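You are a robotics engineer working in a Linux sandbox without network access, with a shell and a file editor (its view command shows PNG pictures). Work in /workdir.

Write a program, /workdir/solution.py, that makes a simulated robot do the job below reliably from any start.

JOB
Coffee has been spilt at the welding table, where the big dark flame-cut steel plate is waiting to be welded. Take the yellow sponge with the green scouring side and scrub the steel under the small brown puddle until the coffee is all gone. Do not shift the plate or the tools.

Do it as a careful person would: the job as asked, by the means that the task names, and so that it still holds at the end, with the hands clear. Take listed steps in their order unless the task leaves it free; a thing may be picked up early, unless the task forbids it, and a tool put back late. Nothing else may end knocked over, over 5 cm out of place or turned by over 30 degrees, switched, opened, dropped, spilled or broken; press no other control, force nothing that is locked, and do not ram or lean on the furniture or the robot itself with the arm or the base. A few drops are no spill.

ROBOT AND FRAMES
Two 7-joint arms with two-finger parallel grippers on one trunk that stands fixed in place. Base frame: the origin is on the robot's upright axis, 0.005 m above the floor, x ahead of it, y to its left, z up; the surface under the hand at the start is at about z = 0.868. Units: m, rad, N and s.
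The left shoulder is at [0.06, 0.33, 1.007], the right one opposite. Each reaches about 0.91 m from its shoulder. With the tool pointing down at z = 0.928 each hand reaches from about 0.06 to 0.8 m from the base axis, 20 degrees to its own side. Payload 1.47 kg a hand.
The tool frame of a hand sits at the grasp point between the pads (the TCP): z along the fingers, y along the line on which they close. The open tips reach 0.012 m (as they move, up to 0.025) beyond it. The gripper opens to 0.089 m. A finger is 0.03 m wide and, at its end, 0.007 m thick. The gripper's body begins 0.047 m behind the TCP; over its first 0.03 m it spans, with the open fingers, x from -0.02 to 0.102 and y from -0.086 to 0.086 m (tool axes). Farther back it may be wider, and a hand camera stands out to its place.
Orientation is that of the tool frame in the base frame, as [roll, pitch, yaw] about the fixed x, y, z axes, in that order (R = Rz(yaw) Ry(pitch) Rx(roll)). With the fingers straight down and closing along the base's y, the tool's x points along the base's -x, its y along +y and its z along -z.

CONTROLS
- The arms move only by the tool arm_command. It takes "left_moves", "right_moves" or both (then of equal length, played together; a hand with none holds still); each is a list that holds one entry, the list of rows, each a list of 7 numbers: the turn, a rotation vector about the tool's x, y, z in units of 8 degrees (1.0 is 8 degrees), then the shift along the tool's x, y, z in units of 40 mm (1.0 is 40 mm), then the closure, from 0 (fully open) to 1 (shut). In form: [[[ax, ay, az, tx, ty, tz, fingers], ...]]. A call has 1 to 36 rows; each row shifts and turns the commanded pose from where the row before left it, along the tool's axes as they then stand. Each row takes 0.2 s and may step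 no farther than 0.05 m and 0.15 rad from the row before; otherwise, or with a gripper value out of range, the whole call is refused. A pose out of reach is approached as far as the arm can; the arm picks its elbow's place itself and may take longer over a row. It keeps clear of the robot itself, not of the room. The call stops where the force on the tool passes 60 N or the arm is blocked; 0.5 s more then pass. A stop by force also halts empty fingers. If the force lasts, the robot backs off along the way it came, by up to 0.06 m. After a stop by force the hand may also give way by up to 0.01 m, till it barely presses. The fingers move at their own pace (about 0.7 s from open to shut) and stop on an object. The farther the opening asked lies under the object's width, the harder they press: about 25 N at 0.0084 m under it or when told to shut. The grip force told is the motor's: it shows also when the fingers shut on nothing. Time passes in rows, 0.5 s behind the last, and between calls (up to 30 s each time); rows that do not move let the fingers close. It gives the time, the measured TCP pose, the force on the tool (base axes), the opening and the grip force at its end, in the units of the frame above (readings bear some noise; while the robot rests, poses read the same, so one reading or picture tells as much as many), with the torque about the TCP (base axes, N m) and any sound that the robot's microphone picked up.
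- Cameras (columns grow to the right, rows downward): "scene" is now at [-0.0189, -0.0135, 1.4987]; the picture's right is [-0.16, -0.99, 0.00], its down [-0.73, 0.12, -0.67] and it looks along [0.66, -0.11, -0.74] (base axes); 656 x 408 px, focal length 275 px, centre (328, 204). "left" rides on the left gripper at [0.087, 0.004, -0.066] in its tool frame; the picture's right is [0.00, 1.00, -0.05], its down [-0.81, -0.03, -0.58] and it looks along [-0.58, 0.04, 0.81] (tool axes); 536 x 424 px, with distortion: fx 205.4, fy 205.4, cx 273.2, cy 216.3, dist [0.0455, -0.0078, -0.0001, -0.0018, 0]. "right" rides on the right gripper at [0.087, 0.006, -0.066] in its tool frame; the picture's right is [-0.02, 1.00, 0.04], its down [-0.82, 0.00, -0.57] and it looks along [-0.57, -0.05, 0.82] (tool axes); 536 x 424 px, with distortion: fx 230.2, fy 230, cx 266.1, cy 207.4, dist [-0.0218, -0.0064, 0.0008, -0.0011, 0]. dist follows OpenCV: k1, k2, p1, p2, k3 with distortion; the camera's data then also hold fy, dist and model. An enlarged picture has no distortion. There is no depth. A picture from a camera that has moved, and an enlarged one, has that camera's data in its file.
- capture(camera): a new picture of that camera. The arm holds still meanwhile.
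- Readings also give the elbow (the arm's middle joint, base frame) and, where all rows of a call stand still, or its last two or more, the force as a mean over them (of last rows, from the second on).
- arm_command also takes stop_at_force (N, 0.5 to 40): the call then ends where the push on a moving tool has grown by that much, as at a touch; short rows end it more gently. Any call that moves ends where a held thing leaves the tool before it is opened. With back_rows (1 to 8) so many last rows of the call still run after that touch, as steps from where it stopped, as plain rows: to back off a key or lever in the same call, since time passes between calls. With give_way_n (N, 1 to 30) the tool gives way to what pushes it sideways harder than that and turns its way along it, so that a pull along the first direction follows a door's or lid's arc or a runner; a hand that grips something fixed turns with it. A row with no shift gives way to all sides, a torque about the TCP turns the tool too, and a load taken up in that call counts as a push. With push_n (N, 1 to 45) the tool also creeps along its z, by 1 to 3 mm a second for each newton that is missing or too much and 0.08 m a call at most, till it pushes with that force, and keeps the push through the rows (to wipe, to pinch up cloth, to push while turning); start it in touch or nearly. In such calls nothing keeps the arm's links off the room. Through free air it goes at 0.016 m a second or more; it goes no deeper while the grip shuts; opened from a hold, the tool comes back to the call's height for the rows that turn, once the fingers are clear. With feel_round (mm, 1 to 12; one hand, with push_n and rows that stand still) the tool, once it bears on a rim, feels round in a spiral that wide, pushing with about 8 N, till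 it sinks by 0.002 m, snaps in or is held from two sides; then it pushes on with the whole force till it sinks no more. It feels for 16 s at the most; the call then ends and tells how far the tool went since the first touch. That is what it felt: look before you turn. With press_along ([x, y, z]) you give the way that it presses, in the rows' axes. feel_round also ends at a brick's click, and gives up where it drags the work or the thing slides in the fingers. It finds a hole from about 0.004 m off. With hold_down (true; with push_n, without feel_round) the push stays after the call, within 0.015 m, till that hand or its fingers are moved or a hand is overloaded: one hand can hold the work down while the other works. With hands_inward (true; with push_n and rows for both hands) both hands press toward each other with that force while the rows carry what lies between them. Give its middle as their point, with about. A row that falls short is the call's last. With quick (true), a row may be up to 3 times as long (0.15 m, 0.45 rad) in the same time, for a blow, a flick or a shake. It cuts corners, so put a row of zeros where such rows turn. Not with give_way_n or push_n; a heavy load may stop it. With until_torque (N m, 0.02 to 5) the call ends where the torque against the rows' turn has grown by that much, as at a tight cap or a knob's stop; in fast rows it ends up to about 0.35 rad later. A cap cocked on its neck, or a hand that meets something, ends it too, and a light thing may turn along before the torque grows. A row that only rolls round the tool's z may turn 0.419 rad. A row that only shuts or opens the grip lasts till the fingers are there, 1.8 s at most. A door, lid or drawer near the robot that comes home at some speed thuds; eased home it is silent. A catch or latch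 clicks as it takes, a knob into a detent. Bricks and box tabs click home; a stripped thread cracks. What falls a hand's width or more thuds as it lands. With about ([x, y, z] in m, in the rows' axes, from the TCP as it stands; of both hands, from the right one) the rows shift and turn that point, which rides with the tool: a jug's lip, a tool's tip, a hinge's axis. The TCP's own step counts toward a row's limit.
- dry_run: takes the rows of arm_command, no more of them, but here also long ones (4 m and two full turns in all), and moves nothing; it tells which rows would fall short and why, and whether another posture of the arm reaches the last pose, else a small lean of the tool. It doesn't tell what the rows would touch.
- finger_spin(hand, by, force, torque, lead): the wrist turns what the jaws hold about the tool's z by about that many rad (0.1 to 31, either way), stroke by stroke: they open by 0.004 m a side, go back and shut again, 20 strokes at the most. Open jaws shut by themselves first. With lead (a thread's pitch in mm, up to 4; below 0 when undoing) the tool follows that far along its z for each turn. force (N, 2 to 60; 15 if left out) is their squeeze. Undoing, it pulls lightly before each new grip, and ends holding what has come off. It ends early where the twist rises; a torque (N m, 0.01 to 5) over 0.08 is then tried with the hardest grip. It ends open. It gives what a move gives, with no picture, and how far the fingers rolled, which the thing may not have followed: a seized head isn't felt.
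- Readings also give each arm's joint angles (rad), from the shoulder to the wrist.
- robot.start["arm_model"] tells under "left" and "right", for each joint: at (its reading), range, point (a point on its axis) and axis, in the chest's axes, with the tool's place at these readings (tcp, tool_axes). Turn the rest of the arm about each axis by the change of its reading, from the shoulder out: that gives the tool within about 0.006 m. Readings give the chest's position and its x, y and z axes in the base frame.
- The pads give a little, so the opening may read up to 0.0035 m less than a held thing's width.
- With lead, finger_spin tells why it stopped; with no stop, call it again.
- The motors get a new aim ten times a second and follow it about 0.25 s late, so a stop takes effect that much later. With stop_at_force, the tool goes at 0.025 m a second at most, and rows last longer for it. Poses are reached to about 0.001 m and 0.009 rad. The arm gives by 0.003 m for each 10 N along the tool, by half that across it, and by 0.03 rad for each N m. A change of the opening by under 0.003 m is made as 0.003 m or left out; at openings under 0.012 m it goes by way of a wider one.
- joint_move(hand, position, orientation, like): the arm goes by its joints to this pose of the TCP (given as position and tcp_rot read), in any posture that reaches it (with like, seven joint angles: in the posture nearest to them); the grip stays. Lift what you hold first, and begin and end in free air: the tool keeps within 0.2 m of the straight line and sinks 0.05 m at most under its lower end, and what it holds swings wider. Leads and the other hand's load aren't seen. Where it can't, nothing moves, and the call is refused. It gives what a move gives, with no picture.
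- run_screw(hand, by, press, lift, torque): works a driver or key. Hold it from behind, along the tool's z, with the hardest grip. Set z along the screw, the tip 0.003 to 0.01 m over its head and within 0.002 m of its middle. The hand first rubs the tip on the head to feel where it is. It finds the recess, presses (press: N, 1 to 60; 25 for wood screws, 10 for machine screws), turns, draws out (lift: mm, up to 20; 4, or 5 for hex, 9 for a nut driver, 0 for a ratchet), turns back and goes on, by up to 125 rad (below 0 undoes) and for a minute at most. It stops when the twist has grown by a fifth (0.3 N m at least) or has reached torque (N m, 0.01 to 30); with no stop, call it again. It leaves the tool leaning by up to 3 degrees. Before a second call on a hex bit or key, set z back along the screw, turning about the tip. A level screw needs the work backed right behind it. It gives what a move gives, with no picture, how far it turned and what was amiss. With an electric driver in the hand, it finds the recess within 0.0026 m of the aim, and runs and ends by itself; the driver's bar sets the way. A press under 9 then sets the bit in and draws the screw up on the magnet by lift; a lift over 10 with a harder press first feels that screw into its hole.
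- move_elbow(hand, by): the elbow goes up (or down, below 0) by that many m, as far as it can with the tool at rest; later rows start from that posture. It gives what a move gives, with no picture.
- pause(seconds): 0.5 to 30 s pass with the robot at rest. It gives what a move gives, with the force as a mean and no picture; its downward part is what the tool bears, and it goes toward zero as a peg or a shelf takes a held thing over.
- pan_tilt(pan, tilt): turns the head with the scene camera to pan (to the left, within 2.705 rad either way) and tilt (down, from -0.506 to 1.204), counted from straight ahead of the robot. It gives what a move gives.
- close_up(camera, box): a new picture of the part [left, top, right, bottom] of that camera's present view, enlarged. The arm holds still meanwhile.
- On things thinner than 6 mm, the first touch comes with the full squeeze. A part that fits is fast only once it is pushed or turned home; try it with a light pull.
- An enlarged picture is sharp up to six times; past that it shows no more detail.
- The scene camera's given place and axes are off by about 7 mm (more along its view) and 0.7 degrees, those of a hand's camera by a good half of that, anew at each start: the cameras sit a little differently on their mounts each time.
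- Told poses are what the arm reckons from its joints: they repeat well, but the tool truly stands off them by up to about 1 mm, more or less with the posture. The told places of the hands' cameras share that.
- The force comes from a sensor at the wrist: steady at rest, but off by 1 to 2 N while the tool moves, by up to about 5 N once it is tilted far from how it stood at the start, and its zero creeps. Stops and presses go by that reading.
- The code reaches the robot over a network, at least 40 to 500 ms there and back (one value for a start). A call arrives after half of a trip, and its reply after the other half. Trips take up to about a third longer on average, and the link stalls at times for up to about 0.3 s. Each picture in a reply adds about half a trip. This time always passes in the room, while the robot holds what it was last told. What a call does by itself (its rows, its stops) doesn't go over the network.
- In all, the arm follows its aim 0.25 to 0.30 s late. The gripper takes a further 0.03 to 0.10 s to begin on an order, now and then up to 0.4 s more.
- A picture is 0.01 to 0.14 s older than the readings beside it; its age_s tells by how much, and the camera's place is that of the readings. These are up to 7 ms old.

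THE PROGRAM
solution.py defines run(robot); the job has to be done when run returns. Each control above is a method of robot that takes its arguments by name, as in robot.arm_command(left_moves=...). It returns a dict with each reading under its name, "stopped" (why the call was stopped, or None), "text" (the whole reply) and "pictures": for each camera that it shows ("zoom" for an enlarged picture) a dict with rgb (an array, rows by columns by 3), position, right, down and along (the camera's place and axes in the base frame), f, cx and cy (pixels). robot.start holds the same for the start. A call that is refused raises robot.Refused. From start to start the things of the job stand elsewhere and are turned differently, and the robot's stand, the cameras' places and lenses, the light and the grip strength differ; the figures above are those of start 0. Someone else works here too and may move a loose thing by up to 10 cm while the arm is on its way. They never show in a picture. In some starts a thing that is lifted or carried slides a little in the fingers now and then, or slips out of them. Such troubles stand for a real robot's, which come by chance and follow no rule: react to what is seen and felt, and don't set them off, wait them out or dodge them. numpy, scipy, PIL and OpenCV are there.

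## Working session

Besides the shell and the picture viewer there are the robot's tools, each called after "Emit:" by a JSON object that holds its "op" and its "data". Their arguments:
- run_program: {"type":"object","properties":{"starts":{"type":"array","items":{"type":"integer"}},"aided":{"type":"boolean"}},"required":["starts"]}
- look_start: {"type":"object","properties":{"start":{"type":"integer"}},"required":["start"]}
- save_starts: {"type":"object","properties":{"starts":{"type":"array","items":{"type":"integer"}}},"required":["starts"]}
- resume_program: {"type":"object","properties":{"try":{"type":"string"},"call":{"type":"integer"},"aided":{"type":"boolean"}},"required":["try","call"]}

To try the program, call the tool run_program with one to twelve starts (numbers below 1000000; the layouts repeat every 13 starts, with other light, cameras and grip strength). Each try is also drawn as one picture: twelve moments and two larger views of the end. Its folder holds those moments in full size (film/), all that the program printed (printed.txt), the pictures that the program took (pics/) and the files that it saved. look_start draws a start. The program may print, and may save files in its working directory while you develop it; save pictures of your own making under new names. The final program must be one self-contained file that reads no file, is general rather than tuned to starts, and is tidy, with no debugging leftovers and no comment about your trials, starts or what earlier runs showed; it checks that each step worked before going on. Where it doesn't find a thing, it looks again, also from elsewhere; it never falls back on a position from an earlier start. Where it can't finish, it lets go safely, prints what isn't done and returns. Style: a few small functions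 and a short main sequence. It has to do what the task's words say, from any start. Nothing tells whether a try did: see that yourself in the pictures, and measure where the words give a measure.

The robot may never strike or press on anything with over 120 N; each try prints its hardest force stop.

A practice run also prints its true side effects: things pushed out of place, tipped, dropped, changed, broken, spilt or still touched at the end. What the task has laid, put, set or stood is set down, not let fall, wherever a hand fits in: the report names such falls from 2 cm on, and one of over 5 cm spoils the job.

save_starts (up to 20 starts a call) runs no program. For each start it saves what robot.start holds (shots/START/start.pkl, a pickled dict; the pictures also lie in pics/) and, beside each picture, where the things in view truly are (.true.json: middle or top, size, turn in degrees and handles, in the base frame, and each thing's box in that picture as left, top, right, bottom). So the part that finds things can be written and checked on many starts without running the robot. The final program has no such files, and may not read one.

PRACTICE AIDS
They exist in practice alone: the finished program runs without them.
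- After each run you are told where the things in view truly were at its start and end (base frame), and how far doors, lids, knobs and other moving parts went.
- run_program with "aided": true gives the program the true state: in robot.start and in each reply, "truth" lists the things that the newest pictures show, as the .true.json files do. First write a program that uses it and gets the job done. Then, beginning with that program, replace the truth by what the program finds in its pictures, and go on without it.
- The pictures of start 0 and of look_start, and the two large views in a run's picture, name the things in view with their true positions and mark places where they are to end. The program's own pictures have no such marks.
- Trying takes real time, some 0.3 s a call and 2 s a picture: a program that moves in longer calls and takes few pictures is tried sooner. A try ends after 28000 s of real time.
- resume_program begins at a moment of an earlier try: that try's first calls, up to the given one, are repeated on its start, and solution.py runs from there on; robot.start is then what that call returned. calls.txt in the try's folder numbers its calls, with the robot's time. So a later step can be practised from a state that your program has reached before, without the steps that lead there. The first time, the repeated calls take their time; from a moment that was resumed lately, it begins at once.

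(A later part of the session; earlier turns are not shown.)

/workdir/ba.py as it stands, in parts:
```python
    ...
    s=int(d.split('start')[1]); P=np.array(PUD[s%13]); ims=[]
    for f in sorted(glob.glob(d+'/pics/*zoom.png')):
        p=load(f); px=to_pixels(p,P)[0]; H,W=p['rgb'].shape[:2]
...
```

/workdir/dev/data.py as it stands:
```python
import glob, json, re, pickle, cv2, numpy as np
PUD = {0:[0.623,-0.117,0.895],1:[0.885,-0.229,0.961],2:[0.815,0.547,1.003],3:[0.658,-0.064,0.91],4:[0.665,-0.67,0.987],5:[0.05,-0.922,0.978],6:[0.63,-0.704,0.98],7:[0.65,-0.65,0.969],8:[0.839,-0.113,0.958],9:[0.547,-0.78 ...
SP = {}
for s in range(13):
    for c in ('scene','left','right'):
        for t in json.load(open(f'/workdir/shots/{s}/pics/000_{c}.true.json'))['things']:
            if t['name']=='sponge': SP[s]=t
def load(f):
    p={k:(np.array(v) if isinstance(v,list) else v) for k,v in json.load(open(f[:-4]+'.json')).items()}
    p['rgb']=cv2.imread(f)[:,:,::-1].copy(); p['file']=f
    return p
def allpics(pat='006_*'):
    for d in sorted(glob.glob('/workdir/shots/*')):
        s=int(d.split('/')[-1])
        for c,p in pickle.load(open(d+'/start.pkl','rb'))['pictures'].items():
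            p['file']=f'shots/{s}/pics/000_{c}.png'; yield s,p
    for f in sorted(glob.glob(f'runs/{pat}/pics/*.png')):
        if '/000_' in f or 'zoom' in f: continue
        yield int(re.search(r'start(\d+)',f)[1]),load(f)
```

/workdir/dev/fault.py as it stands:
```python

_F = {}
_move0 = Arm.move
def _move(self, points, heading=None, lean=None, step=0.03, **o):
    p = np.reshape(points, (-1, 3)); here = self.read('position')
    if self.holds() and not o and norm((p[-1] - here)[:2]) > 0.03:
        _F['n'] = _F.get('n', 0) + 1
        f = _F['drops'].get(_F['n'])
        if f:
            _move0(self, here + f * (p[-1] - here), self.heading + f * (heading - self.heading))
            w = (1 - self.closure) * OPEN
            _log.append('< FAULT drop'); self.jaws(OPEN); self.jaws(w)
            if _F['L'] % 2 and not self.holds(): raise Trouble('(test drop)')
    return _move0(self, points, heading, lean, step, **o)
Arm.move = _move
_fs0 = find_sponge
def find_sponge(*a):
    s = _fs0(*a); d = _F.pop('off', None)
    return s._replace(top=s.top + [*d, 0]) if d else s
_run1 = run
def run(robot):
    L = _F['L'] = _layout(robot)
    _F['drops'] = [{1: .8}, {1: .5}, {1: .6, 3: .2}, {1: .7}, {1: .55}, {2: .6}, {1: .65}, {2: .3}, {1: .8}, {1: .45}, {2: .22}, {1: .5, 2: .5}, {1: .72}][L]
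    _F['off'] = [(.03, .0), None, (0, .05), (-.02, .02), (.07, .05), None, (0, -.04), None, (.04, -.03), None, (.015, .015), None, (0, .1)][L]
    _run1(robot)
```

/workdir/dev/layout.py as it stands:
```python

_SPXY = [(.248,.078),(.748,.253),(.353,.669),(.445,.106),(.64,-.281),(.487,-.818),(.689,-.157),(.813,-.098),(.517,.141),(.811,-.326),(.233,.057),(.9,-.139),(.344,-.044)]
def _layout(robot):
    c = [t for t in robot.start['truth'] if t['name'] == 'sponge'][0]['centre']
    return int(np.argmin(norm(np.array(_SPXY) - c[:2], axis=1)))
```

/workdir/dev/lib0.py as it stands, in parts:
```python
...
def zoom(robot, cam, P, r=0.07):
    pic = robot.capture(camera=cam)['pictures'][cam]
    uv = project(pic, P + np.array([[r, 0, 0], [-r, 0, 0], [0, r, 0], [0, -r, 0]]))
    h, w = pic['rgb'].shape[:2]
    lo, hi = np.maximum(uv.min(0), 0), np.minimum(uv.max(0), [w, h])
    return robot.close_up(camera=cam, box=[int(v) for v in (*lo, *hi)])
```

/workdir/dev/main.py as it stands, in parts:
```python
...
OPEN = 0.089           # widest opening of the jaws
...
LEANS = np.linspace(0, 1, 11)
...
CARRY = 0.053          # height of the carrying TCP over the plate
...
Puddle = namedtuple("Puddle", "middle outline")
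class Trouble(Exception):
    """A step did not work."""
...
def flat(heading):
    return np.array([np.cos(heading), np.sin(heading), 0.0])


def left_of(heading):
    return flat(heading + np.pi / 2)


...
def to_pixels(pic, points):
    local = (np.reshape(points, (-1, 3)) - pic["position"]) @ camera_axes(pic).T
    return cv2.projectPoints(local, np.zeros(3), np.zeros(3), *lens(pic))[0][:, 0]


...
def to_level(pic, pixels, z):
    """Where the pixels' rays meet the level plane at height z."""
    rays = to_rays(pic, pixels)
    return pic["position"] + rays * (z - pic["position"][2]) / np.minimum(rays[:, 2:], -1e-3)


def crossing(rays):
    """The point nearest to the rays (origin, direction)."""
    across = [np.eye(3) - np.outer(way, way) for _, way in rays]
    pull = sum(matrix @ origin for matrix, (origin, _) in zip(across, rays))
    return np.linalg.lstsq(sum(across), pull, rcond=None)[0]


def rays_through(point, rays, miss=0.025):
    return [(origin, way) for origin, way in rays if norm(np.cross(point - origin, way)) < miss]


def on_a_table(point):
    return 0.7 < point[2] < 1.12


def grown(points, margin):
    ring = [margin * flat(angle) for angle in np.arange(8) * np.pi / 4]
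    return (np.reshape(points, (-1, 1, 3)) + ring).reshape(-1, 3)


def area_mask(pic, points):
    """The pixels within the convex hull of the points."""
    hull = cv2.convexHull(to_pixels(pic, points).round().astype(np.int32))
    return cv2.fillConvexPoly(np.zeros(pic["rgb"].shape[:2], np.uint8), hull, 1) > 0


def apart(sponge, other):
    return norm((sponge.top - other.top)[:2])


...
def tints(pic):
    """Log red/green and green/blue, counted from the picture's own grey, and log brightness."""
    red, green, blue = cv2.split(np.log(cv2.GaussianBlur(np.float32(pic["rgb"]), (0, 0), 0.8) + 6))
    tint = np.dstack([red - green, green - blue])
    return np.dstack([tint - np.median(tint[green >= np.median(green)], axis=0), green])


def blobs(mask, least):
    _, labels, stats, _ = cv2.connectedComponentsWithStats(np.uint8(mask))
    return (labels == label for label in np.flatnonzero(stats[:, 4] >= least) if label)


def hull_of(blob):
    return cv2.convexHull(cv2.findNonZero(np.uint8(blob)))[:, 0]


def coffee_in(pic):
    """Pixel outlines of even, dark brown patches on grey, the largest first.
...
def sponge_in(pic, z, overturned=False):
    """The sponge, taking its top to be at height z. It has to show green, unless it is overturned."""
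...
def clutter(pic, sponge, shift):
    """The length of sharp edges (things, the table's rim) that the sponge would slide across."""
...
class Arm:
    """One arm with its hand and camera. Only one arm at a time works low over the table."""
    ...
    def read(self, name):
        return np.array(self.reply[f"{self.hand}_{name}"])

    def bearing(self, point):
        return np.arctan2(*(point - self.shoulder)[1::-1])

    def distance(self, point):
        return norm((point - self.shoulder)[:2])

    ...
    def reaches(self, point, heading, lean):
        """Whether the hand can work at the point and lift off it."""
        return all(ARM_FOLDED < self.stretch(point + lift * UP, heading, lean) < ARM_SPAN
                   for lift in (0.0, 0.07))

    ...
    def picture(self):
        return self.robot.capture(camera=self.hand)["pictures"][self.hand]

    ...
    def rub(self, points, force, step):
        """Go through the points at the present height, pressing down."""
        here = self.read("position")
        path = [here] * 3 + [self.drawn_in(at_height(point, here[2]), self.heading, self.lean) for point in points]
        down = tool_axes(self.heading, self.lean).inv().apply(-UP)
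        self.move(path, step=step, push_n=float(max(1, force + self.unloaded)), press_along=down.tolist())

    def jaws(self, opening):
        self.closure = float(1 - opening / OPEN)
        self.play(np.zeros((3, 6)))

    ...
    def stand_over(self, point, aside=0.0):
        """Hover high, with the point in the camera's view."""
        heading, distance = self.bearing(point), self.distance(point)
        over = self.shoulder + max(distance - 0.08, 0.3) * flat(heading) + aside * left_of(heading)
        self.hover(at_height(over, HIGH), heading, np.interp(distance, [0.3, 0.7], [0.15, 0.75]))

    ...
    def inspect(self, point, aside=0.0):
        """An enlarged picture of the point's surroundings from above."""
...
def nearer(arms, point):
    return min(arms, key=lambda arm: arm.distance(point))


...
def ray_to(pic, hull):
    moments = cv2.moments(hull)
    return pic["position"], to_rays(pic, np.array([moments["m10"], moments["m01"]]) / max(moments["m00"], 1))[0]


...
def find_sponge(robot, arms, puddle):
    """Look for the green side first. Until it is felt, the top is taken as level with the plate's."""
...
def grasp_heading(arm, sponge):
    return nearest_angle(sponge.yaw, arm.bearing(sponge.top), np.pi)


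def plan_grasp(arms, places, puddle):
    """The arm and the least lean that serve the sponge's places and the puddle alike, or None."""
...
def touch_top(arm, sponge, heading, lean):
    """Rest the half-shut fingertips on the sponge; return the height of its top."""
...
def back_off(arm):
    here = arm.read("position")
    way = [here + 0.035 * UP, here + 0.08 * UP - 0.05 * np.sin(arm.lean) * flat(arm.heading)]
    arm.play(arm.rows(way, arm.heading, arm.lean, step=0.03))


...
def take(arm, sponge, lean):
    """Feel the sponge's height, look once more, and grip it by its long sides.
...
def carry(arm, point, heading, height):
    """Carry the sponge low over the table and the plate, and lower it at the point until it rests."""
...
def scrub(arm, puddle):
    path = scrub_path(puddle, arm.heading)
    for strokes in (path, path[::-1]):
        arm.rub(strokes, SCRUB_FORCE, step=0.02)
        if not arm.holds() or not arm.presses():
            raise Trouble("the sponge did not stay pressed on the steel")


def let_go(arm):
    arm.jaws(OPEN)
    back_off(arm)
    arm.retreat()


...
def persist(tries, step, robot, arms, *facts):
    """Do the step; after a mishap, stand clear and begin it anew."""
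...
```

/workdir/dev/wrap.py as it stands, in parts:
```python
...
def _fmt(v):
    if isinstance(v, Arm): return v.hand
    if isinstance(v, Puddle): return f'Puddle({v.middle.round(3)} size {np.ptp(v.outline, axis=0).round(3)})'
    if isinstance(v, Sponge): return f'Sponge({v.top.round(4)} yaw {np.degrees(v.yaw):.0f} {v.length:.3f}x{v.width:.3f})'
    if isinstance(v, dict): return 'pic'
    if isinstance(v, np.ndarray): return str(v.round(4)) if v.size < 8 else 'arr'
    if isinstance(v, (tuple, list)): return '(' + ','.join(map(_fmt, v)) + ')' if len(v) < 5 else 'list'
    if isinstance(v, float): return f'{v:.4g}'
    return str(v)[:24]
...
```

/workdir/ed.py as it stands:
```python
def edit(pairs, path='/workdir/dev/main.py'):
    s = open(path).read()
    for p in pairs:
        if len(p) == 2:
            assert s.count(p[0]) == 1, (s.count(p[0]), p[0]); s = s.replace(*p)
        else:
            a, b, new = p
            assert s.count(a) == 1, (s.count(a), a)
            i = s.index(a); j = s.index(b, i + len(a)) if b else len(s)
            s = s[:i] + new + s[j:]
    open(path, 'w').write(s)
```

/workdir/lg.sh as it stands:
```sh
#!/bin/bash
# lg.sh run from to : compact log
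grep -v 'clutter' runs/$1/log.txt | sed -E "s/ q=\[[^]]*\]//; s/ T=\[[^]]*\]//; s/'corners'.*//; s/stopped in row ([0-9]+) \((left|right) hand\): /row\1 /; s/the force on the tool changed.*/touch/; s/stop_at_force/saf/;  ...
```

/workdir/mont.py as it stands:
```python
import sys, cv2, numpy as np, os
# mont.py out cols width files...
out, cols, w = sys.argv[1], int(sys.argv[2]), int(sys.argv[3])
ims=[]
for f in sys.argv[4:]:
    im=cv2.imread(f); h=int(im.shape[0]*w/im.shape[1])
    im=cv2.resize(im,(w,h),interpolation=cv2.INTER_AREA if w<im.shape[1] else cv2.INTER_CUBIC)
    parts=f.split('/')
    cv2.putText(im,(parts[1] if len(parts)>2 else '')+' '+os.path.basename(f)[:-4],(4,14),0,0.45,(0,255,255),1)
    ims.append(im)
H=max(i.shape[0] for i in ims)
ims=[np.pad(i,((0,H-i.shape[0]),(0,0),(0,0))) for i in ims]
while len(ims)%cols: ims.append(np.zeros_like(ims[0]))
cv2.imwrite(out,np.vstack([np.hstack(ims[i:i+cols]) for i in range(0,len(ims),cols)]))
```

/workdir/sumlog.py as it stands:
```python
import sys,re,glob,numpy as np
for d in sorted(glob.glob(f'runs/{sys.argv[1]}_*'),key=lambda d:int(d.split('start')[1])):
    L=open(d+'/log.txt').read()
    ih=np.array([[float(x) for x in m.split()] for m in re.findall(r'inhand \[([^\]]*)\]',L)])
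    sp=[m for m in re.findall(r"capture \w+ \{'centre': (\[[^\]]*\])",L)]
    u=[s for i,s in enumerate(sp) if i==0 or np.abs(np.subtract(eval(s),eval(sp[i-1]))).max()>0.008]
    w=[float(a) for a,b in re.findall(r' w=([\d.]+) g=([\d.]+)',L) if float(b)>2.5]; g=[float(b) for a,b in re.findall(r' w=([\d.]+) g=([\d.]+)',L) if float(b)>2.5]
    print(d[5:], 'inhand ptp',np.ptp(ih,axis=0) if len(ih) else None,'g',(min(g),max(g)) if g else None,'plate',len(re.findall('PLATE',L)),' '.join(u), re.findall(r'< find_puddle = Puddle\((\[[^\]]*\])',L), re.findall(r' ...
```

```bash
cd /workdir && cat > t10.py <<'E'
import sys; sys.path.insert(0,'dev')
from data import *
from main import *
PL={2:(.734,.624),4:(.729,-.587),5:(.144,-.915),6:(.683,-.623),7:(.716,-.569),8:(.832,-.019),9:(.614,-.705),11:(.721,-.599),1:(.886,-.132),0:(.61,-.03),3:(.659,.025),10:(.554,-.093),12:(.579,-.079)}
YW={2:-141,4:137,5:91,6:142,7:141,8:177,9:135,11:139,1:175,0:-176,3:175,10:179,12:-178}
def E(p,lo,hi): return cv2.Canny(np.uint8(np.clip(60 * (tints(p)[..., 2] - 1.5), 0, 255)), lo, hi) > 0
out=[]
for d in sorted(glob.glob('runs/01[345]_*')):
    s=int(d.split('start')[1]); L=s%13
    z=sorted(glob.glob(d+'/pics/*zoom.png'))[2]; fs=sorted(glob.glob(d+'/pics/*.png')); f=fs[fs.index(z)-1]
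    p=load(f); a=np.radians(YW[L]-180); O=np.r_[PL[L],PUD[L][2]-0.027]
    zone=area_mask(p,[O+x*flat(a)+y*left_of(a) for x in (-0.33,-0.15) for y in (0.03,0.35)])
    S=np.array(SP[L]['centre']); zone&=~area_mask(p,grown(S,0.08))
    e=E(p,25,45); e2=E(p,30,70)
    out.append(((e&zone).sum()/max(zone.sum(),1),(e2&zone).sum()/max(zone.sum(),1),s,p,e,e2))
out.sort(key=lambda o:-o[0]); print([(s,round(a,4),round(b,4)) for a,b,s,*_ in out].__repr__().replace('np.float64',''))
ims=[]
for _,_,s,p,e,e2 in out[:4]+out[-2:]:
    im=p['rgb'][:,:,::-1].copy(); im[e]=(0,255,255); im[e2]=(0,0,255); cv2.putText(im,str(s),(3,14),0,0.5,(0,255,0),1); ims.append(im)
cv2.imwrite('m.png',np.vstack([np.hstack(ims[:3]),np.hstack(ims[3:])]))
E
python3 t10.py
```

```text
[(32, (0.0404), (0.0391)), (105, (0.0374), (0.0335)), (6, (0.0373), (0.0308)), (110, (0.0331), (0.0277)), (113, (0.0269), (0.0239)), (20, (0.0265), (0.0225)), (111, (0.0251), (0.0239)), (35, (0.0246), (0.0183)), (115, (0.0206), (0.0139)), (22, (0.0172), (0.0107)), (14, (0.0137), (0.0137)), (23, (0.0098), (0.0)), (16, (0.0081), (0.0)), (109, (0.0076), (0.0052)), (26, (0.0073), (0.0)), (29, (0.0072), (0.0)), (36, (0.0056), (0.0)), (18, (0.0038), (0.0015)), (116, (0.0036), (0.0)), (17, (0.0035), (0.0)), (38, (0.0034), (0.0)), (25, (0.0034), (0.0)), (114, (0.0031), (0.0)), (34, (0.003), (0.0)), (31, (0.0029), (0.0)), (15, (0.0029), (0.0)), (107, (0.0023), (0.0)), (13, (0.0019), (0.0)), (30, (0.0016), (0.0)), (108, (0.0009), (0.0)), (106, (0.0007), (0.0)), (21, (0.0), (0.0)), (112, (0.0), (0.0)), (28, (0.0), (0.0))]
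```

View /workdir/m.png

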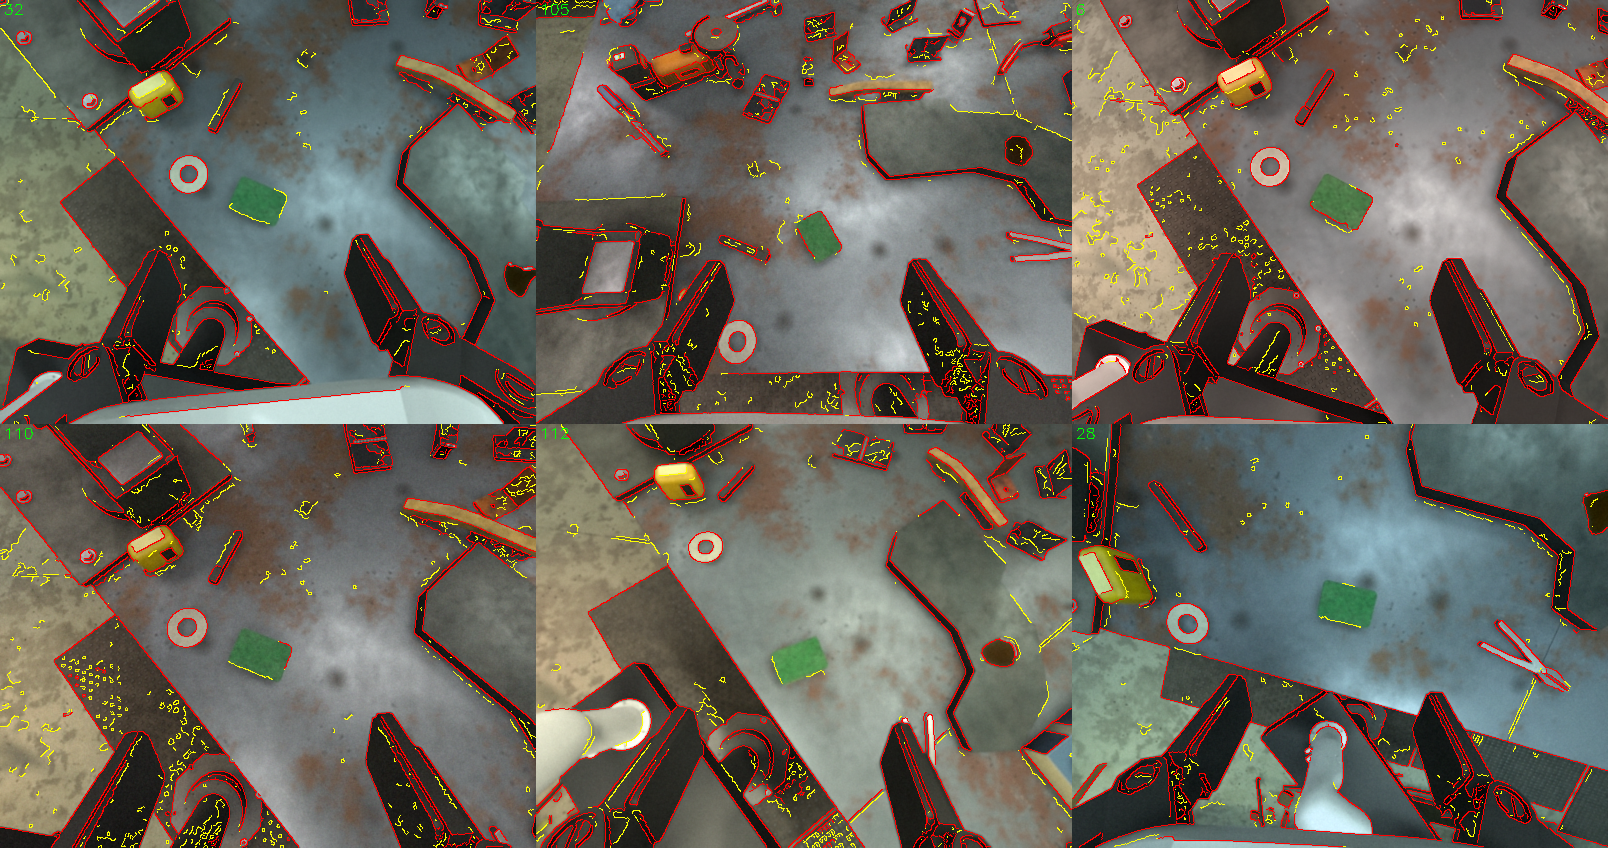

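```bash
cd /workdir && cat > t11.py <<'E'
import sys; sys.path.insert(0,'dev')
from data import *
from main import *
mx=[]
for d in sorted(glob.glob('runs/0[01]*')):
    s=int(d.split('start')[1]); P=np.array(PUD[s%13]); pud=None
    for f in sorted(glob.glob(d+'/pics/*zoom.png')):
        p=load(f); px=to_pixels(p,P)[0]; H,W=p['rgb'].shape[:2]
        if not(0.2*W<px[0]<0.8*W and 0.15*H<px[1]<0.85*H): continue
        hs=coffee_in(p); big=False
        for h in hs:
            X=to_level(p,h,P[2]); sides=np.array(cv2.minAreaRect(np.float32(X[:,:2]))[1])
            if norm(X.mean(0)-P)<0.03 and sides.min()>0.03:
                pud=Puddle(X.mean(0),X); big=True
            else: print(f,'extra at',round(norm(X.mean(0)-P),3),sides.round(3))
        if pud and not big:
            tint = cv2.GaussianBlur(tints(p), (0, 0), 2)
            o=[]
            for m in (0.008,0.02):
                place = area_mask(p, grown(pud.outline, m))
                steel = area_mask(p, grown(pud.outline, m+0.012)) & ~place
                red, yellow, b = cv2.split(tint - np.median(tint[steel], axis=0))
                o.append(round(float(np.minimum(red+yellow,2*yellow)[place].max()),2))
            mx.append((f[5:8],s,*o))
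print(mx)
E
python3 t11.py
```

```text
runs/004_start0/pics/022_zoom.png extra at 0.034 [0.028 0.013]
runs/008_start7/pics/077_zoom.png extra at 0.092 [0.022 0.011]
runs/008_start7/pics/077_zoom.png extra at 0.079 [0.005 0.012]
runs/008_start7/pics/077_zoom.png extra at 0.056 [0.002 0.002]
runs/008_start7/pics/077_zoom.png extra at 0.046 [0.001 0.001]
runs/008_start7/pics/077_zoom.png extra at 0.05 [0.002 0.001]
runs/008_start7/pics/181_zoom.png extra at 0.092 [0.022 0.011]
runs/008_start7/pics/181_zoom.png extra at 0.079 [0.005 0.011]
runs/008_start7/pics/181_zoom.png extra at 0.082 [0.002 0.002]
runs/008_start7/pics/220_zoom.png extra at 0.091 [0.021 0.012]
runs/008_start7/pics/220_zoom.png extra at 0.078 [0.005 0.012]
runs/008_start7/pics/220_zoom.png extra at 0.082 [0.002 0.002]
runs/008_start7/pics/258_zoom.png extra at 0.092 [0.022 0.012]
runs/008_start7/pics/258_zoom.png extra at 0.079 [0.005 0.011]
runs/008_start7/pics/258_zoom.png extra at 0.082 [0.002 0.002]
runs/008_start7/pics/258_zoom.png extra at 0.086 [0.001 0.   ]
runs/009_start7/pics/009_zoom.png extra at 0.065 [0.003 0.004]
runs/009_start7/pics/013_zoom.png extra at 0.063 [0.003 0.001]
runs/013_start15/pics/013_zoom.png extra at 0.02 [0.019 0.056]
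runs/013_start20/pics/009_zoom.png extra at 0.065 [0.002 0.004]
runs/015_start29/pics/119_zoom.png extra at 0.054 [0.005 0.009]
runs/015_start29/pics/119_zoom.png extra at 0.061 [0.002 0.007]
[('004', 0, 0.99, 1.03), ('004', 0, 1.11, 1.15), ('004', 0, 0.51, 0.51), ('004', 0, 0.54, 0.54), ('004', 0, 0.48, 0.49), ('004', 0, 0.35, 0.52), ('004', 0, 0.47, 0.48), ('004', 0, 0.35, 0.51), ('004', 0, 0.44, 0.51), ('004', 0, 0.37, 0.53), ('004', 0, 0.42, 0.5), ('004', 0, 0.36, 0.52), ('004', 0, 0.42, 0.5), ('004', 0, 0.36, 0.52), ('004', 0, 0.42, 0.49), ('004', 0, 0.35, 0.52), ('004', 0, 0.44, 0.49), ('004', 0, 0.35, 0.53), ('008', 0, 0.03, 0.03), ('008', 1, 0.03, 0.03), ('009', 11, 0.05, 0.04), ('009', 2, 0.03, 0.03), ('009', 4, 0.03, 0.03), ('009', 5, 0.04, 0.03), ('009', 7, 0.03, 0.03), ('009', 8, 0.03, 0.03), ('009', 9, 0.03, 0.03), ('013', 13, 0.03, 0.02), ('013', 15, 0.03, 0.03), ('013', 16, 0.03, 0.03), ('013', 17, 0.02, 0.02), ('013', 18, 0.03, 0.03), ('013', 20, 0.03, 0.02), ('013', 21, 0.02, 0.03), ('013', 22, 0.02, 0.02), ('013', 23, 0.03, 0.03), ('013', 25, 0.03, 0.02), ('013', 6, 0.03, 0.03), ('014', 105, 0.03, 0.02), ('014', 106, 0.03, 0.03), ('014', 107, 0.03, 0.02), ('014', 108, 0.03, 0.03), ('014', 109, 0.03, 0.02), ('014', 110, 0.03, 0.03), ('014', 111, 0.02, 0.02), ('014', 112, 0.03, 0.03), ('014', 113, 0.03, 0.03), ('014', 114, 0.03, 0.02), ('014', 115, 0.03, 0.03), ('014', 116, 0.01, 0.01), ('015', 28, 0.03, 0.03), ('015', 29, 0.04, 0.58), ('015', 30, 0.03, 0.03), ('015', 31, 0.02, 0.02), ('015', 32, 0.02, 0.02), ('015', 34, 0.02, 0.02), ('015', 35, 0.03, 0.03), ('015', 38, 0.73, 0.74), ('015', 38, 0.03, 0.03)]
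```

```bash
cd /workdir && python3 mont.py m.png 4 400 runs/013_start15/pics/013_zoom.png runs/015_start29/pics/119_zoom.png $(ls runs/015_start38/pics/*zoom.png | sed -n 5p) runs/004_start0/pics/022_zoom.png; python3 - <<'E'
import cv2,numpy as np
im=cv2.imread('/workdir/runs/013_start15/pics/013_zoom.png'); c=im[150:300,200:340].reshape(-1,3); print(np.percentile(c,[50,99],axis=0))
im=cv2.imread('/workdir/runs/015_start29/pics/068_zoom.png'); print(im[200,450],np.median(im.reshape(-1,3),0))
E
```

```text
[[ 99. 100.  89.]
 [194. 193. 189.]]
[190 190 202] [106. 106. 105.]
```

View /workdir/m.png

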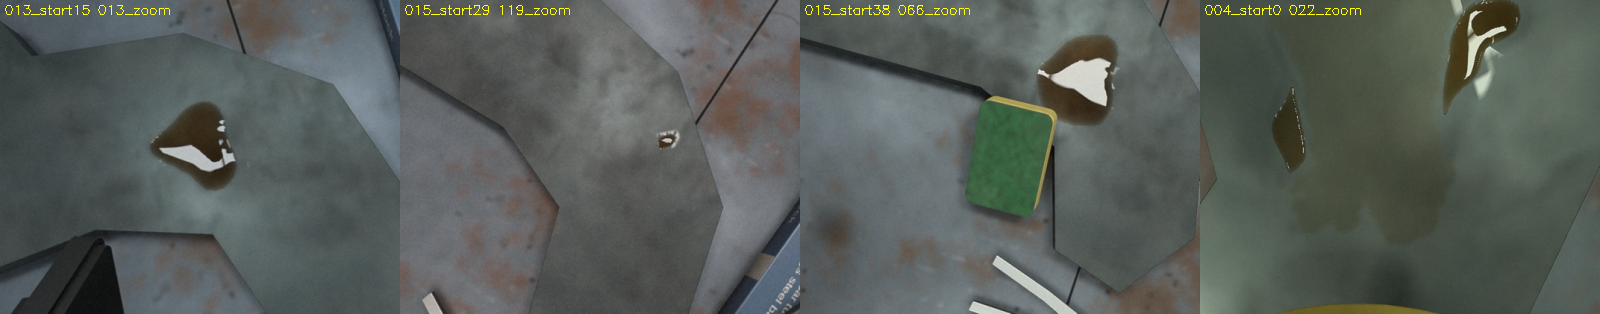

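```bash
cd /workdir && python3 - <<'E'
from ed import edit
edit([
('def coffee_in(pic):','def sponge_from', '''def coffee_in(pic):
    """Pixel outlines of even, dark brown patches on grey. Rust and copper are mottled and redder."""
    tint, found = tints(pic), []
    red, yellow, _ = cv2.split(tint)
    for blob in blobs((red + yellow > 0.45) & (red > 0.08) & (yellow > 0.2), 10):
        away = cv2.distanceTransform(np.uint8(~blob), cv2.DIST_L2, 3)
        ring = tint[(away > 2) & (away < 4 + 0.3 * np.sqrt(blob.sum()))]
        redder, yellower, brighter = np.median(tint[blob], axis=0) - np.median(ring, axis=0)
        grey = np.percentile(norm(ring[:, :2], axis=1), 70) < 0.2
        even = np.ptp(np.percentile(tint[blob, 2], [25, 75])) < 0.43
        if grey and even and brighter < -0.55 and redder > 0.14 and yellower > 0.72 * redder:
            found.append(hull_of(blob))
    return found


def puddle_in(pic):
    """The pixel outline of the largest puddle, joined up where glints cut it, or None."""
    hulls = coffee_in(pic)
    if not hulls:
        return None
    main = max(hulls, key=cv2.contourArea)
    parts = [hull for hull in hulls if cv2.contourArea(hull) >= 0.05 * cv2.contourArea(main)
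             and norm(hull.mean(axis=0) - main.mean(axis=0)) <= np.ptp(main, axis=0).max()]
    return cv2.convexHull(np.vstack(parts))[:, 0]


'''),
('def coffee_left(','def clutter','''def coffee_left(pic, puddle):
    """Points round any brown film in the puddle's place and round any drops near it."""
    tint = cv2.GaussianBlur(tints(pic), (0, 0), 2)
    place = area_mask(pic, grown(puddle.outline, 0.012))
    steel = area_mask(pic, grown(puddle.outline, 0.024)) & ~place
    red, yellow, _ = cv2.split(tint - np.median(tint[steel], axis=0))
    films = map(hull_of, blobs(place & (red + yellow > 0.14) & (yellow > 0.07), 12))
    return [point for hull in (*films, *coffee_in(pic)) for point in to_level(pic, hull, puddle.middle[2])
            if norm(point - puddle.middle) < 0.1]


'''),
('255)), 25, 45)','255)), 30, 65)'),
('def measure_puddle(arm, spot):','def find_puddle','''def measure_puddle(arm, spot):
    """The puddle at the spot, placed by two views from different sides, or None if it is no puddle."""
    pics = (arm.inspect(spot, aside * arm.side) for aside in (0.11, -0.11, 0.0))
    views = list(islice(((pic, hull) for pic in pics if (hull := puddle_in(pic)) is not None), 2))
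    if len(views) < 2:
        return None
    rays = [ray_to(*view) for view in views]
    middle = crossing(rays)
    outline = np.vstack([to_level(*view, middle[2]) for view in views])
    width = min(cv2.minAreaRect(np.float32(outline[:, :2]))[1])
    if len(rays_through(middle, rays, 0.006)) < 2 or not 0.03 < width < 0.15 or not on_a_table(middle):
        return None
    return Puddle(middle, outline)


'''),
('import combinations, product','import combinations, islice, product'),
('def plan_slide(','# ------','''def plan_slide(arms, sponge, puddle):
    """The next stop, over bare table, on the shortest way to a place where the sponge can be gripped."""
    arm = nearer(arms, sponge.top)
    arm.stand_over(sponge.top - 0.15 * flat(arm.bearing(sponge.top)))
    pic, options = arm.picture(), []
    seen = sponge_in(pic, sponge.top[2]) or sponge
    for way in map(flat, np.arange(16) * np.pi / 8):
        for length in np.arange(0.04, 0.5, 0.02):
            ends = [sponge._replace(top=sponge.top + far * way) for far in (length - 0.025, length)]
            if plan_grasp(arms, ends, puddle):
                shift = min(length, 0.15) * way
                options.append((clutter(pic, seen, shift), length, sponge.top + shift))
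                break
    options = [option for option in options if option[0] < 0.08]
    if not options:
        raise Trouble("there is no clear way to bring the sponge within reach")
    return min(options, key=lambda option: 5 * option[0] + option[1])[2]


'''),
('def slide(','def take','''def slide(arms, sponge, stops):
    """Draw the sponge over the table with the fingertips."""
    way = [sponge.top, *stops]
    arm = min(arms, key=lambda arm: max(map(arm.distance, way)))
    far = max(way, key=arm.distance)
    heading = arm.bearing(far)
    if arm.distance(far) > 0.93:
        raise Trouble("the sponge is out of reach")
    lean = next((lean for lean in LEANS if arm.reaches(far, heading, lean)), 1.1)
    touch_top(arm, sponge, heading, lean)
    arm.rub(stops + arm.read("position") - sponge.top, force=4.0, step=0.008)
    back_off(arm)
    arm.jaws(OPEN)


'''),
('def fetch(','def stand_clear','''def fetch(robot, arms, puddle, trail):
    """Grip the sponge with a hand that reaches the puddle. The trail lists the places it has left."""
    cramped = False
    for _ in range(7):
        sponge = find_sponge(robot, arms, puddle)
        plans = (plan_grasp(arms, [sponge, place], puddle) for place in [*trail, sponge])
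        arm, lean = next(filter(None, plans), (None, None))
        if sponge.face == "edge" and trail and trail[0].face == "green":
            slide(arms, sponge, [sponge.top + 0.5 * sponge.length * left_of(sponge.yaw)])   # lays it flat
        elif cramped or arm is None:
            slide(arms, sponge, [plan_slide(arms, sponge, puddle)])
            trail.append(sponge)
            cramped = False
        elif place := take(arm, sponge, lean):
            trail.append(place)
            return arm
        else:
            cramped = True
    raise Trouble("the sponge could not be gripped")


def wipe(robot, arms, puddle, trail):
    """Fetch the sponge, scrub, and lay the sponge down as far back on its trail as the hand reaches."""
    arm = fetch(robot, arms, puddle, trail)
    height = max(puddle.middle[2], trail[-1].top[2]) + CARRY
    carry(arm, puddle.middle, arm.bearing(puddle.middle), height)
    scrub(arm, puddle)
    for index, place in enumerate(trail):
        if arm.reaches(place.top, grasp_heading(arm, place), arm.lean):
            del trail[index + 1:]
    carry(arm, trail[-1].top, grasp_heading(arm, trail[-1]), height)
    let_go(arm)


def check(robot, arms, puddle):
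    return coffee_left(nearer(arms, puddle.middle).inspect(puddle.middle), puddle)


def clean(robot, arms, puddle, trail):
    """Wipe the puddle, and then whatever is left of it, until the steel looks clean."""
    dirt = puddle
    for _ in range(4):
        persist(8, wipe, robot, arms, dirt, trail)
        left = persist(2, check, robot, arms, puddle)
        if not left:
            return
        dirt = Puddle(puddle.middle, np.vstack([left, grown(puddle.middle, 0.02)]))
    raise Trouble("some coffee is left")


def tidy(robot, arms, puddle, trail):
    """Draw the sponge back along its trail, unless it already lies where it was found."""
    for _ in range(3):
        sponge = find_sponge(robot, arms, puddle)
        if sponge.face != trail[0].face:
            raise Trouble("it lies on another face")
        if apart(sponge, trail[0]) < 0.025:
            return
        slide(arms, sponge, [place.top for place in reversed(trail)])
        del trail[1:]
    raise Trouble("it did not follow the fingertips")


'''),
('def run(robot):',None,'''def run(robot):
    left, right = arms = Arm(robot, "left"), Arm(robot, "right")
    left.other, right.other = right, left
    trail, undone = [], "the steel is not seen to be clean"
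    try:
        puddle = persist(2, find_puddle, robot, arms)
        clean(robot, arms, puddle, trail)
        undone = "the coffee is gone, but the sponge is not back as it lay"
        persist(2, tidy, robot, arms, puddle, trail)
        print("Done: the coffee is gone and the sponge is back in its place.")
    except Trouble as trouble:
        print(f"Not done: {undone} ({trouble}).")
'''),
('arm.rub(stops + arm.read("position") - sponge.top,','arm.rub(np.add(stops, arm.read("position") - sponge.top),'),
])
E
cat > t12.py <<'E'
import sys; sys.path.insert(0,'dev')
from data import *
from main import *
import types
o=[]
for d in sorted(glob.glob('runs/009*')+glob.glob('runs/01*')):
    s=int(d.split('start')[1]); P=np.array(PUD[s%13])
    zs=sorted(glob.glob(d+'/pics/*zoom.png'))
    if not zs: continue
    it=iter(zs)
    pud=measure_puddle(types.SimpleNamespace(side=1,inspect=lambda *a: load(next(it))),P)
    last=[p for p in map(load,zs) if norm(to_pixels(p,P)[0]-np.array(p['rgb'].shape[1::-1])/2)<60][-1]
    o.append(f"{s}:{((pud.middle-P)*1000).round().astype(int)[2]}/{len(coffee_left(last,pud))}" if pud else f'{s}:NONE')
print(' '.join(o))
E
python3 t12.py
sed -i "s/{v.length:.3f}x{v.width:.3f})'/{v.length:.3f}x{v.width:.3f} {v.face})'/" dev/wrap.py; cat dev/main.py dev/wrap.py dev/layout.py dev/fault.py > solution.py
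```

```text
11:-2/0 2:2/0 4:10/0 5:-9/0 7:2/0 8:6/0 9:2/0 13:-8/0 14:1/84 15:3/0 16:3/0 17:-14/0 18:2/0 20:-1/0 21:-5/0 22:-3/0 23:-1/0 25:0/0 6:5/0 105:-9/0 106:4/0 107:2/0 108:5/0 109:-6/0 110:5/0 111:-3/0 112:0/0 113:1/0 114:-3/0 115:-3/0 116:0/0 26:0/94 28:4/0 29:-1/24 30:-1/0 31:6/0 32:5/0 34:-1/0 35:-9/0 36:11/69 38:3/0
```

Emit:
{"op": "run_program", "data": {"starts": [26,29,36,27,33,37], "aided": true}}

```text
start 26: the program ran to its end; ended at 216 s after 148 calls; force stops 0; side effects: none; picture: runs/016_start26/film.png
truly, at the start (base frame, m): sponge middle [0.248, 0.078, 0.884]; pliers jaw middle [0.416, -0.221, 0.873], turned to -0.0 degrees (shut 0.0, open 28.0); long pliers middle [0.429, -0.219, 0.874], turned -66.0 degrees; flame-cut crank plate middle [0.61, -0.03, 0.882], turned -176.0 degrees; draw bolt middle [0.347, -0.481, 0.88], turned 107.0 degrees; calculator middle [0.641, -0.368, 0.918], turned 159.0 degrees; marker cap middle [0.339, 0.448, 0.876], turned -172.0 degrees
truly, at the end (base frame, m): sponge middle [0.249, 0.082, 0.884]; vice jaw middle [0.35, 0.786, 0.971], slid to 0.0291 (shut 0.0, open 0.078); vice screw handle middle [0.344, 0.885, 0.951], turned to 1350.0 degrees (shut 0.0, open 3600.0); tape measure middle [0.274, 0.568, 0.899], turned 166.0 degrees
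truly, parts that move: pliers jaw turns from 0 (shut) to 28 (open) degrees: -0 at the start, -0 to -0 on the way, -0 at the end; vice jaw slides from 0 (shut) to 78 (open) mm: 29.1 at the start, 29.1 to 29.1 on the way, 29.1 at the end; vice screw handle turns from 0 (shut) to 3600 (open) degrees: 1350 at the start, 1350 to 1350 on the way, 1350 at the end
Trying again: the sponge has moved
Trying again: the sponge has slipped out
Trying again: the sponge has moved
Done: the coffee is gone and the sponge is back in its place.

start 29: the program ran to its end; ended at 240 s after 158 calls; force stops 0; side effects: none; picture: runs/016_start29/film.png
truly, at the start (base frame, m): sponge middle [0.445, 0.107, 0.899]; pliers jaw middle [0.414, -0.064, 0.888], turned to -0.0 degrees (shut 0.0, open 28.0); long pliers middle [0.425, -0.072, 0.889], turned -113.0 degrees; draw bolt middle [0.327, -0.382, 0.895], turned 104.0 degrees; calculator middle [0.637, -0.316, 0.934], turned 150.0 degrees; draw bolt nut middle [0.242, -0.417, 0.895], turned 131.0 degrees; flame-cut crank plate middle [0.659, 0.025, 0.897], turned 175.0 degrees; shop rag middle [0.488, -0.447, 0.897], its own corners [[0.495, -0.47, 0.884], [0.414, -0.51, 0.885], [0.497, -0.434, 0.904], [0.543, -0.362, 0.934]], 44% lying open
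truly, at the end (base frame, m): sponge middle [0.448, 0.106, 0.899]; tape measure middle [0.378, 0.664, 0.914], turned -168.0 degrees; vice jaw middle [0.529, 0.876, 0.986], slid to 0.0293 (shut 0.0, open 0.078); pliers jaw middle [0.414, -0.064, 0.888], turned to -0.0 degrees (shut 0.0, open 28.0); long pliers middle [0.425, -0.072, 0.889], turned -113.0 degrees
truly, parts that move: pliers jaw turns from 0 (shut) to 28 (open) degrees: -0 at the start, -0 to -0 on the way, -0 at the end; vice jaw slides from 0 (shut) to 78 (open) mm: 29.3 at the start, 29.3 to 29.3 on the way, 29.3 at the end; welding gun trigger slides from 0 (shut) to 6 (open) mm: -0 at the start, -0 to -0 on the way, -0 at the end
Trying again: the sponge has moved
Trying again: (test drop)
Trying again: the sponge has moved
Done: the coffee is gone and the sponge is back in its place.

start 36: the program ran to its end; ended at 252 s after 145 calls; force stops 0; side effects: none; picture: runs/016_start36/film.png
truly, at the start (base frame, m): sponge middle [0.233, 0.057, 0.868]; long pliers middle [0.335, -0.264, 0.858], turned -103.0 degrees; pliers jaw middle [0.323, -0.258, 0.858], turned to -0.0 degrees (shut 0.0, open 28.0); calculator middle [0.557, -0.423, 0.901], turned 154.0 degrees; draw bolt middle [0.264, -0.509, 0.864], turned 21.0 degrees; flame-cut crank plate middle [0.554, -0.093, 0.866], turned 179.0 degrees; large washer middle [0.275, 0.348, 0.855], turned -40.0 degrees; shop rag middle [0.422, -0.558, 0.866], its own corners [[0.443, -0.585, 0.853], [0.354, -0.63, 0.854], [0.429, -0.572, 0.867], [0.476, -0.47, 0.904]], 45% lying open; stock catalog middle [0.613, -0.452, 0.874], turned 175.0 degrees; draw bolt nut middle [0.185, -0.549, 0.864], turned -152.0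 degrees; marker pen middle [0.387, 0.432, 0.86], turned 177.0 degrees; marker cap middle [0.341, 0.435, 0.86], turned 177.0 degrees
truly, at the end (base frame, m): sponge middle [0.232, 0.051, 0.868]; vice jaw middle [0.367, 0.716, 0.952], slid to 0.0282 (shut 0.0, open 0.075); vice screw handle middle [0.369, 0.812, 0.933], turned to 1350.0 degrees (shut 0.0, open 3600.0)
truly, parts that move: pliers jaw turns from 0 (shut) to 28 (open) degrees: -0 at the start, -0 to -0 on the way, -0 at the end; vice jaw slides from 0 (shut) to 75 (open) mm: 28.2 at the start, 28.2 to 28.2 on the way, 28.2 at the end; vice screw handle turns from 0 (shut) to 3600 (open) degrees: 1350 at the start, 1350 to 1350 on the way, 1350 at the end; welding gun trigger slides from 0 (shut) to 6 (open) mm: -0 at the start, -0 to -0 on the way, -0 at the end
Trying again: the sponge has moved
Trying again: the sponge has slipped out
Trying again: the sponge has slipped out
Done: the coffee is gone and the sponge is back in its place.

start 27: the program ran to its end; ended at 234 s after 126 calls; force stops 0; side effects: none; picture: runs/016_start27/film.png
truly, at the start (base frame, m): sponge middle [0.748, 0.253, 0.949]; large washer middle [0.559, 0.444, 0.935], turned -139.0 degrees; tape measure middle [0.629, 0.523, 0.965], turned 170.0 degrees; pliers jaw middle [0.655, -0.247, 0.937], turned to 0.0 degrees (shut 0.0, open 28.0); long pliers middle [0.668, -0.253, 0.938], turned -101.0 degrees
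truly, at the end (base frame, m): sponge middle [0.745, 0.253, 0.949]; marker cap middle [0.723, 0.384, 0.941], turned -118.0 degrees; marker pen middle [0.746, 0.428, 0.94], turned -118.0 degrees; large washer middle [0.559, 0.444, 0.935], turned -139.0 degrees; draw bolt nut middle [0.45, -0.604, 0.945], turned -130.0 degrees; flux tin lid middle [0.578, -0.856, 1.023], turned 175.0 degrees; tape measure middle [0.629, 0.523, 0.965], turned 170.0 degrees
truly, parts that move: pliers jaw turns from 0 (shut) to 28 (open) degrees: 0 at the start, 0 to 0 on the way, 0 at the end; vice jaw slides from 0 (shut) to 82 (open) mm: 30.9 at the start, 30.9 to 30.9 on the way, 30.9 at the end; welding gun trigger slides from 0 (shut) to 6 (open) mm: -0 at the start, -0 to -0 on the way, -0 at the end
Trying again: (test drop)
Done: the coffee is gone and the sponge is back in its place.

start 33: the program ran to its end; ended at 239 s after 135 calls; force stops 0; side effects: none; picture: runs/016_start33/film.png
truly, at the start (base frame, m): sponge middle [0.813, -0.098, 0.957]; pliers jaw middle [0.418, -0.558, 0.945], turned to 0.0 degrees (shut 0.0, open 28.0); long pliers middle [0.429, -0.568, 0.946], turned -122.0 degrees
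truly, at the end (base frame, m): sponge middle [0.812, -0.097, 0.957]; large washer middle [0.779, 0.034, 0.943], turned 101.0 degrees; marker pen middle [0.883, 0.085, 0.949], turned 146.0 degrees; marker cap middle [0.84, 0.114, 0.949], turned 146.0 degrees
truly, parts that move: pliers jaw turns from 0 (shut) to 28 (open) degrees: 0 at the start, 0 to 0 on the way, 0 at the end; welding gun trigger slides from 0 (shut) to 6 (open) mm: -0 at the start, -0 to -0 on the way, -0 at the end
Trying again: (test drop)
Done: the coffee is gone and the sponge is back in its place.

start 37: the program ran to its end; ended at 190 s after 113 calls; force stops 0; side effects: none; picture: runs/016_start37/film.png
truly, at the start (base frame, m): sponge middle [0.9, -0.139, 0.948]; pliers jaw middle [0.453, -0.505, 0.937], turned to 0.0 degrees (shut 0.0, open 28.0); long pliers middle [0.461, -0.518, 0.937], turned -137.0 degrees; draw bolt middle [0.181, -0.75, 0.944], turned 22.0 degrees
truly, at the end (base frame, m): sponge middle [0.909, -0.141, 0.948]; large washer middle [0.845, -0.017, 0.934], turned 112.0 degrees
truly, parts that move: pliers jaw turns from 0 (shut) to 28 (open) degrees: 0 at the start, 0 to 0 on the way, 0 at the end; vice jaw slides from 0 (shut) to 83 (open) mm: 31.2 at the start, 31.2 to 31.2 on the way, 31.2 at the end; welding gun trigger slides from 0 (shut) to 6 (open) mm: -0 at the start, -0 to -0 on the way, -0 at the end
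Trying again: (test drop)
Trying again: (test drop)
Done: the coffee is gone and the sponge is back in its place.
```

```bash
cd /workdir && python3 sumlog.py 016 | cut -c1-400; ./lg.sh 016_start36 1 400 | grep -A150 'FAULT' | grep -E '^[<>]|inhand|touch|left the' | cut -c1-130 | head -60
```

```text
016_start26 inhand ptp [3. 1. 8.] g (7.3, 10.5) plate 1 [0.248, 0.078, 0.884] [0.541, -0.071, 0.897] [0.534, -0.067, 0.884] [0.507, -0.04, 0.884] [0.249, 0.082, 0.884] ['[ 0.632 -0.121  0.896]'] ['()']
016_start27 inhand ptp [2. 3. 5.] g (6.9, 9.3) plate 1 [0.748, 0.253, 0.949] [0.669, 0.253, 0.949] [0.776, 0.021, 0.949] [0.669, 0.254, 0.949] [0.745, 0.253, 0.949] ['[ 0.889 -0.227  0.965]'] ['()']
016_start29 inhand ptp [3. 2. 7.] g (7.3, 9.5) plate 1 [0.445, 0.107, 0.899] [0.568, 0.017, 0.915] [0.586, -0.003, 0.913] [0.581, 0.001, 0.899] [0.554, 0.026, 0.899] [0.448, 0.106, 0.899] ['[ 0.659 -0.067  0.909]'] ['()']
016_start33 inhand ptp [5. 3. 6.] g (5.8, 8.5) plate 1 [0.813, -0.098, 0.957] [0.774, -0.098, 0.957] [0.671, -0.488, 0.957] [0.772, -0.099, 0.957] [0.812, -0.097, 0.957] ['[ 0.661 -0.648  0.964]'] ['()']
016_start36 inhand ptp [ 6. 11. 22.] g (2.6, 8.5) plate 1 [0.233, 0.057, 0.868] [0.456, -0.159, 0.882] [0.562, -0.199, 0.894] [0.232, 0.051, 0.868] ['[ 0.567 -0.187  0.89 ]'] ['()']
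016_start37 inhand ptp [ 7.  3. 13.] g (5.0, 9.0) plate 1 [0.9, -0.139, 0.948] [0.781, -0.404, 0.963] [0.702, -0.541, 0.968] [0.909, -0.141, 0.948] ['[ 0.663 -0.679  0.959]'] ['()']
< FAULT drop
> stand_clear <<run_path>._Spy object  (left,right)
> let_go right
< let_go = None
< stand_clear = None
> find_sponge <<run_path>._Spy object  (left,right) Puddle([ 0.567 -0.187  0.89 ] size [0.072 0.063 0.   ])
< find_sponge = Sponge([ 0.4624 -0.1586  0.8898] yaw 13 0.094x0.055 green)
> take right Sponge([ 0.4624 -0.1586  0.8898] yaw 13 0.094x0.055 green) 0
> touch_top right Sponge([ 0.4624 -0.1586  0.8898] yaw 13 0.094x0.055 green) 0.2225 0
  79 arm_c r t=137.6 p=[0.463, -0.159, 0.9275] r=[0.002, 0.221] F=[-0.2, 0.5, 0.8] w=0.0267 g=0.0 {'saf': 2.0} row13 touch
< touch_top = 0.9045
      inhand [ -9.   7. -29.] top 27
< take = Sponge([ 0.4616 -0.1541  0.9045] yaw 13 0.094x0.052 green)
> carry right [ 0.5665 -0.1871  0.8898] 0.2749 0.9575
      inhand [ -7.  10. -36.] top 30
      inhand [ -9.  11. -36.] top 30
  91 arm_c r t=153.7 p=[0.568, -0.1874, 0.9398] r=[-0.005, 0.277] F=[0.5, -0.6, 1.5] w=0.0314 g=2.3 {'saf': 2.0} row7 touch
> stand_clear <<run_path>._Spy object  (left,right)
> let_go right
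< let_go = None
< stand_clear = None
> find_sponge <<run_path>._Spy object  (left,right) Puddle([ 0.567 -0.187  0.89 ] size [0.072 0.063 0.   ])
< find_sponge = Sponge([ 0.5694 -0.2066  0.8898] yaw 15 0.094x0.064 green)
> take right Sponge([ 0.5694 -0.2066  0.8898] yaw 15 0.094x0.064 green) 0
> touch_top right Sponge([ 0.5694 -0.2066  0.8898] yaw 15 0.094x0.064 green) 0.2705 0
  103 arm_c r t=170.4 p=[0.5694, -0.2068, 0.9321] r=[-0.002, 0.274] F=[0.0, -0.2, 1.3] w=0.032 g=0.1 {'saf': 2.0} row12 touch
< touch_top = 0.9091
      inhand [ -4.   1. -17.] top 15
< take = Sponge([ 0.5675 -0.204   0.9091] yaw 16 0.091x0.063 green)
> carry right [ 0.5665 -0.1871  0.8898] 0.2749 0.9621
      inhand [ -4.   1. -20.] top 17
      inhand [ -4.   1. -21.] top 17
  115 arm_c r t=186.8 p=[0.567, -0.1865, 0.9143] r=[-0.003, 0.277] F=[0.0, 0.0, 0.8] w=0.0396 g=7.7 {'saf': 2.0} row15 touch
      inhand [ -4.   1. -19.] top 16
< carry = None
> scrub right Puddle([ 0.567 -0.187  0.89 ] size [0.072 0.063 0.   ])
      inhand [ -4.   0. -15.] top 16
      inhand [ -4.   1. -15.] top 16
      inhand [ -5.   1. -14.] top 16
      inhand [ -4.   1. -14.] top 16
      inhand [ -5.   1. -14.] top 16
      inhand [ -3.   0. -14.] top 16
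< scrub = None
> carry right [0.2379 0.0502 0.8837] -0.003278 0.9621
      inhand [ -4.   0. -19.] top 16
      inhand [ -5.   1. -21.] top 17
  133 arm_c r t=238.1 p=[0.2386, 0.0502, 0.8886] r=[0.002, -0.009] F=[-0.1, 0.1, 0.4] w=0.0396 g=7.5 {'saf': 2.0} row22 touch
      inhand [ -5.   1. -20.] top 15
< carry = None
> let_go right
< let_go = None
> coffee_left pic Puddle([ 0.567 -0.187  0.89 ] size [0.072 0.063 0.   ])
< coffee_left = ()
> find_sponge <<run_path>._Spy object  (left,right) Puddle([ 0.567 -0.187  0.89 ] size [0.072 0.063 0.   ])
< find_sponge = Sponge([0.2423 0.0524 0.8898] yaw 180 0.089x0.060 green)
```

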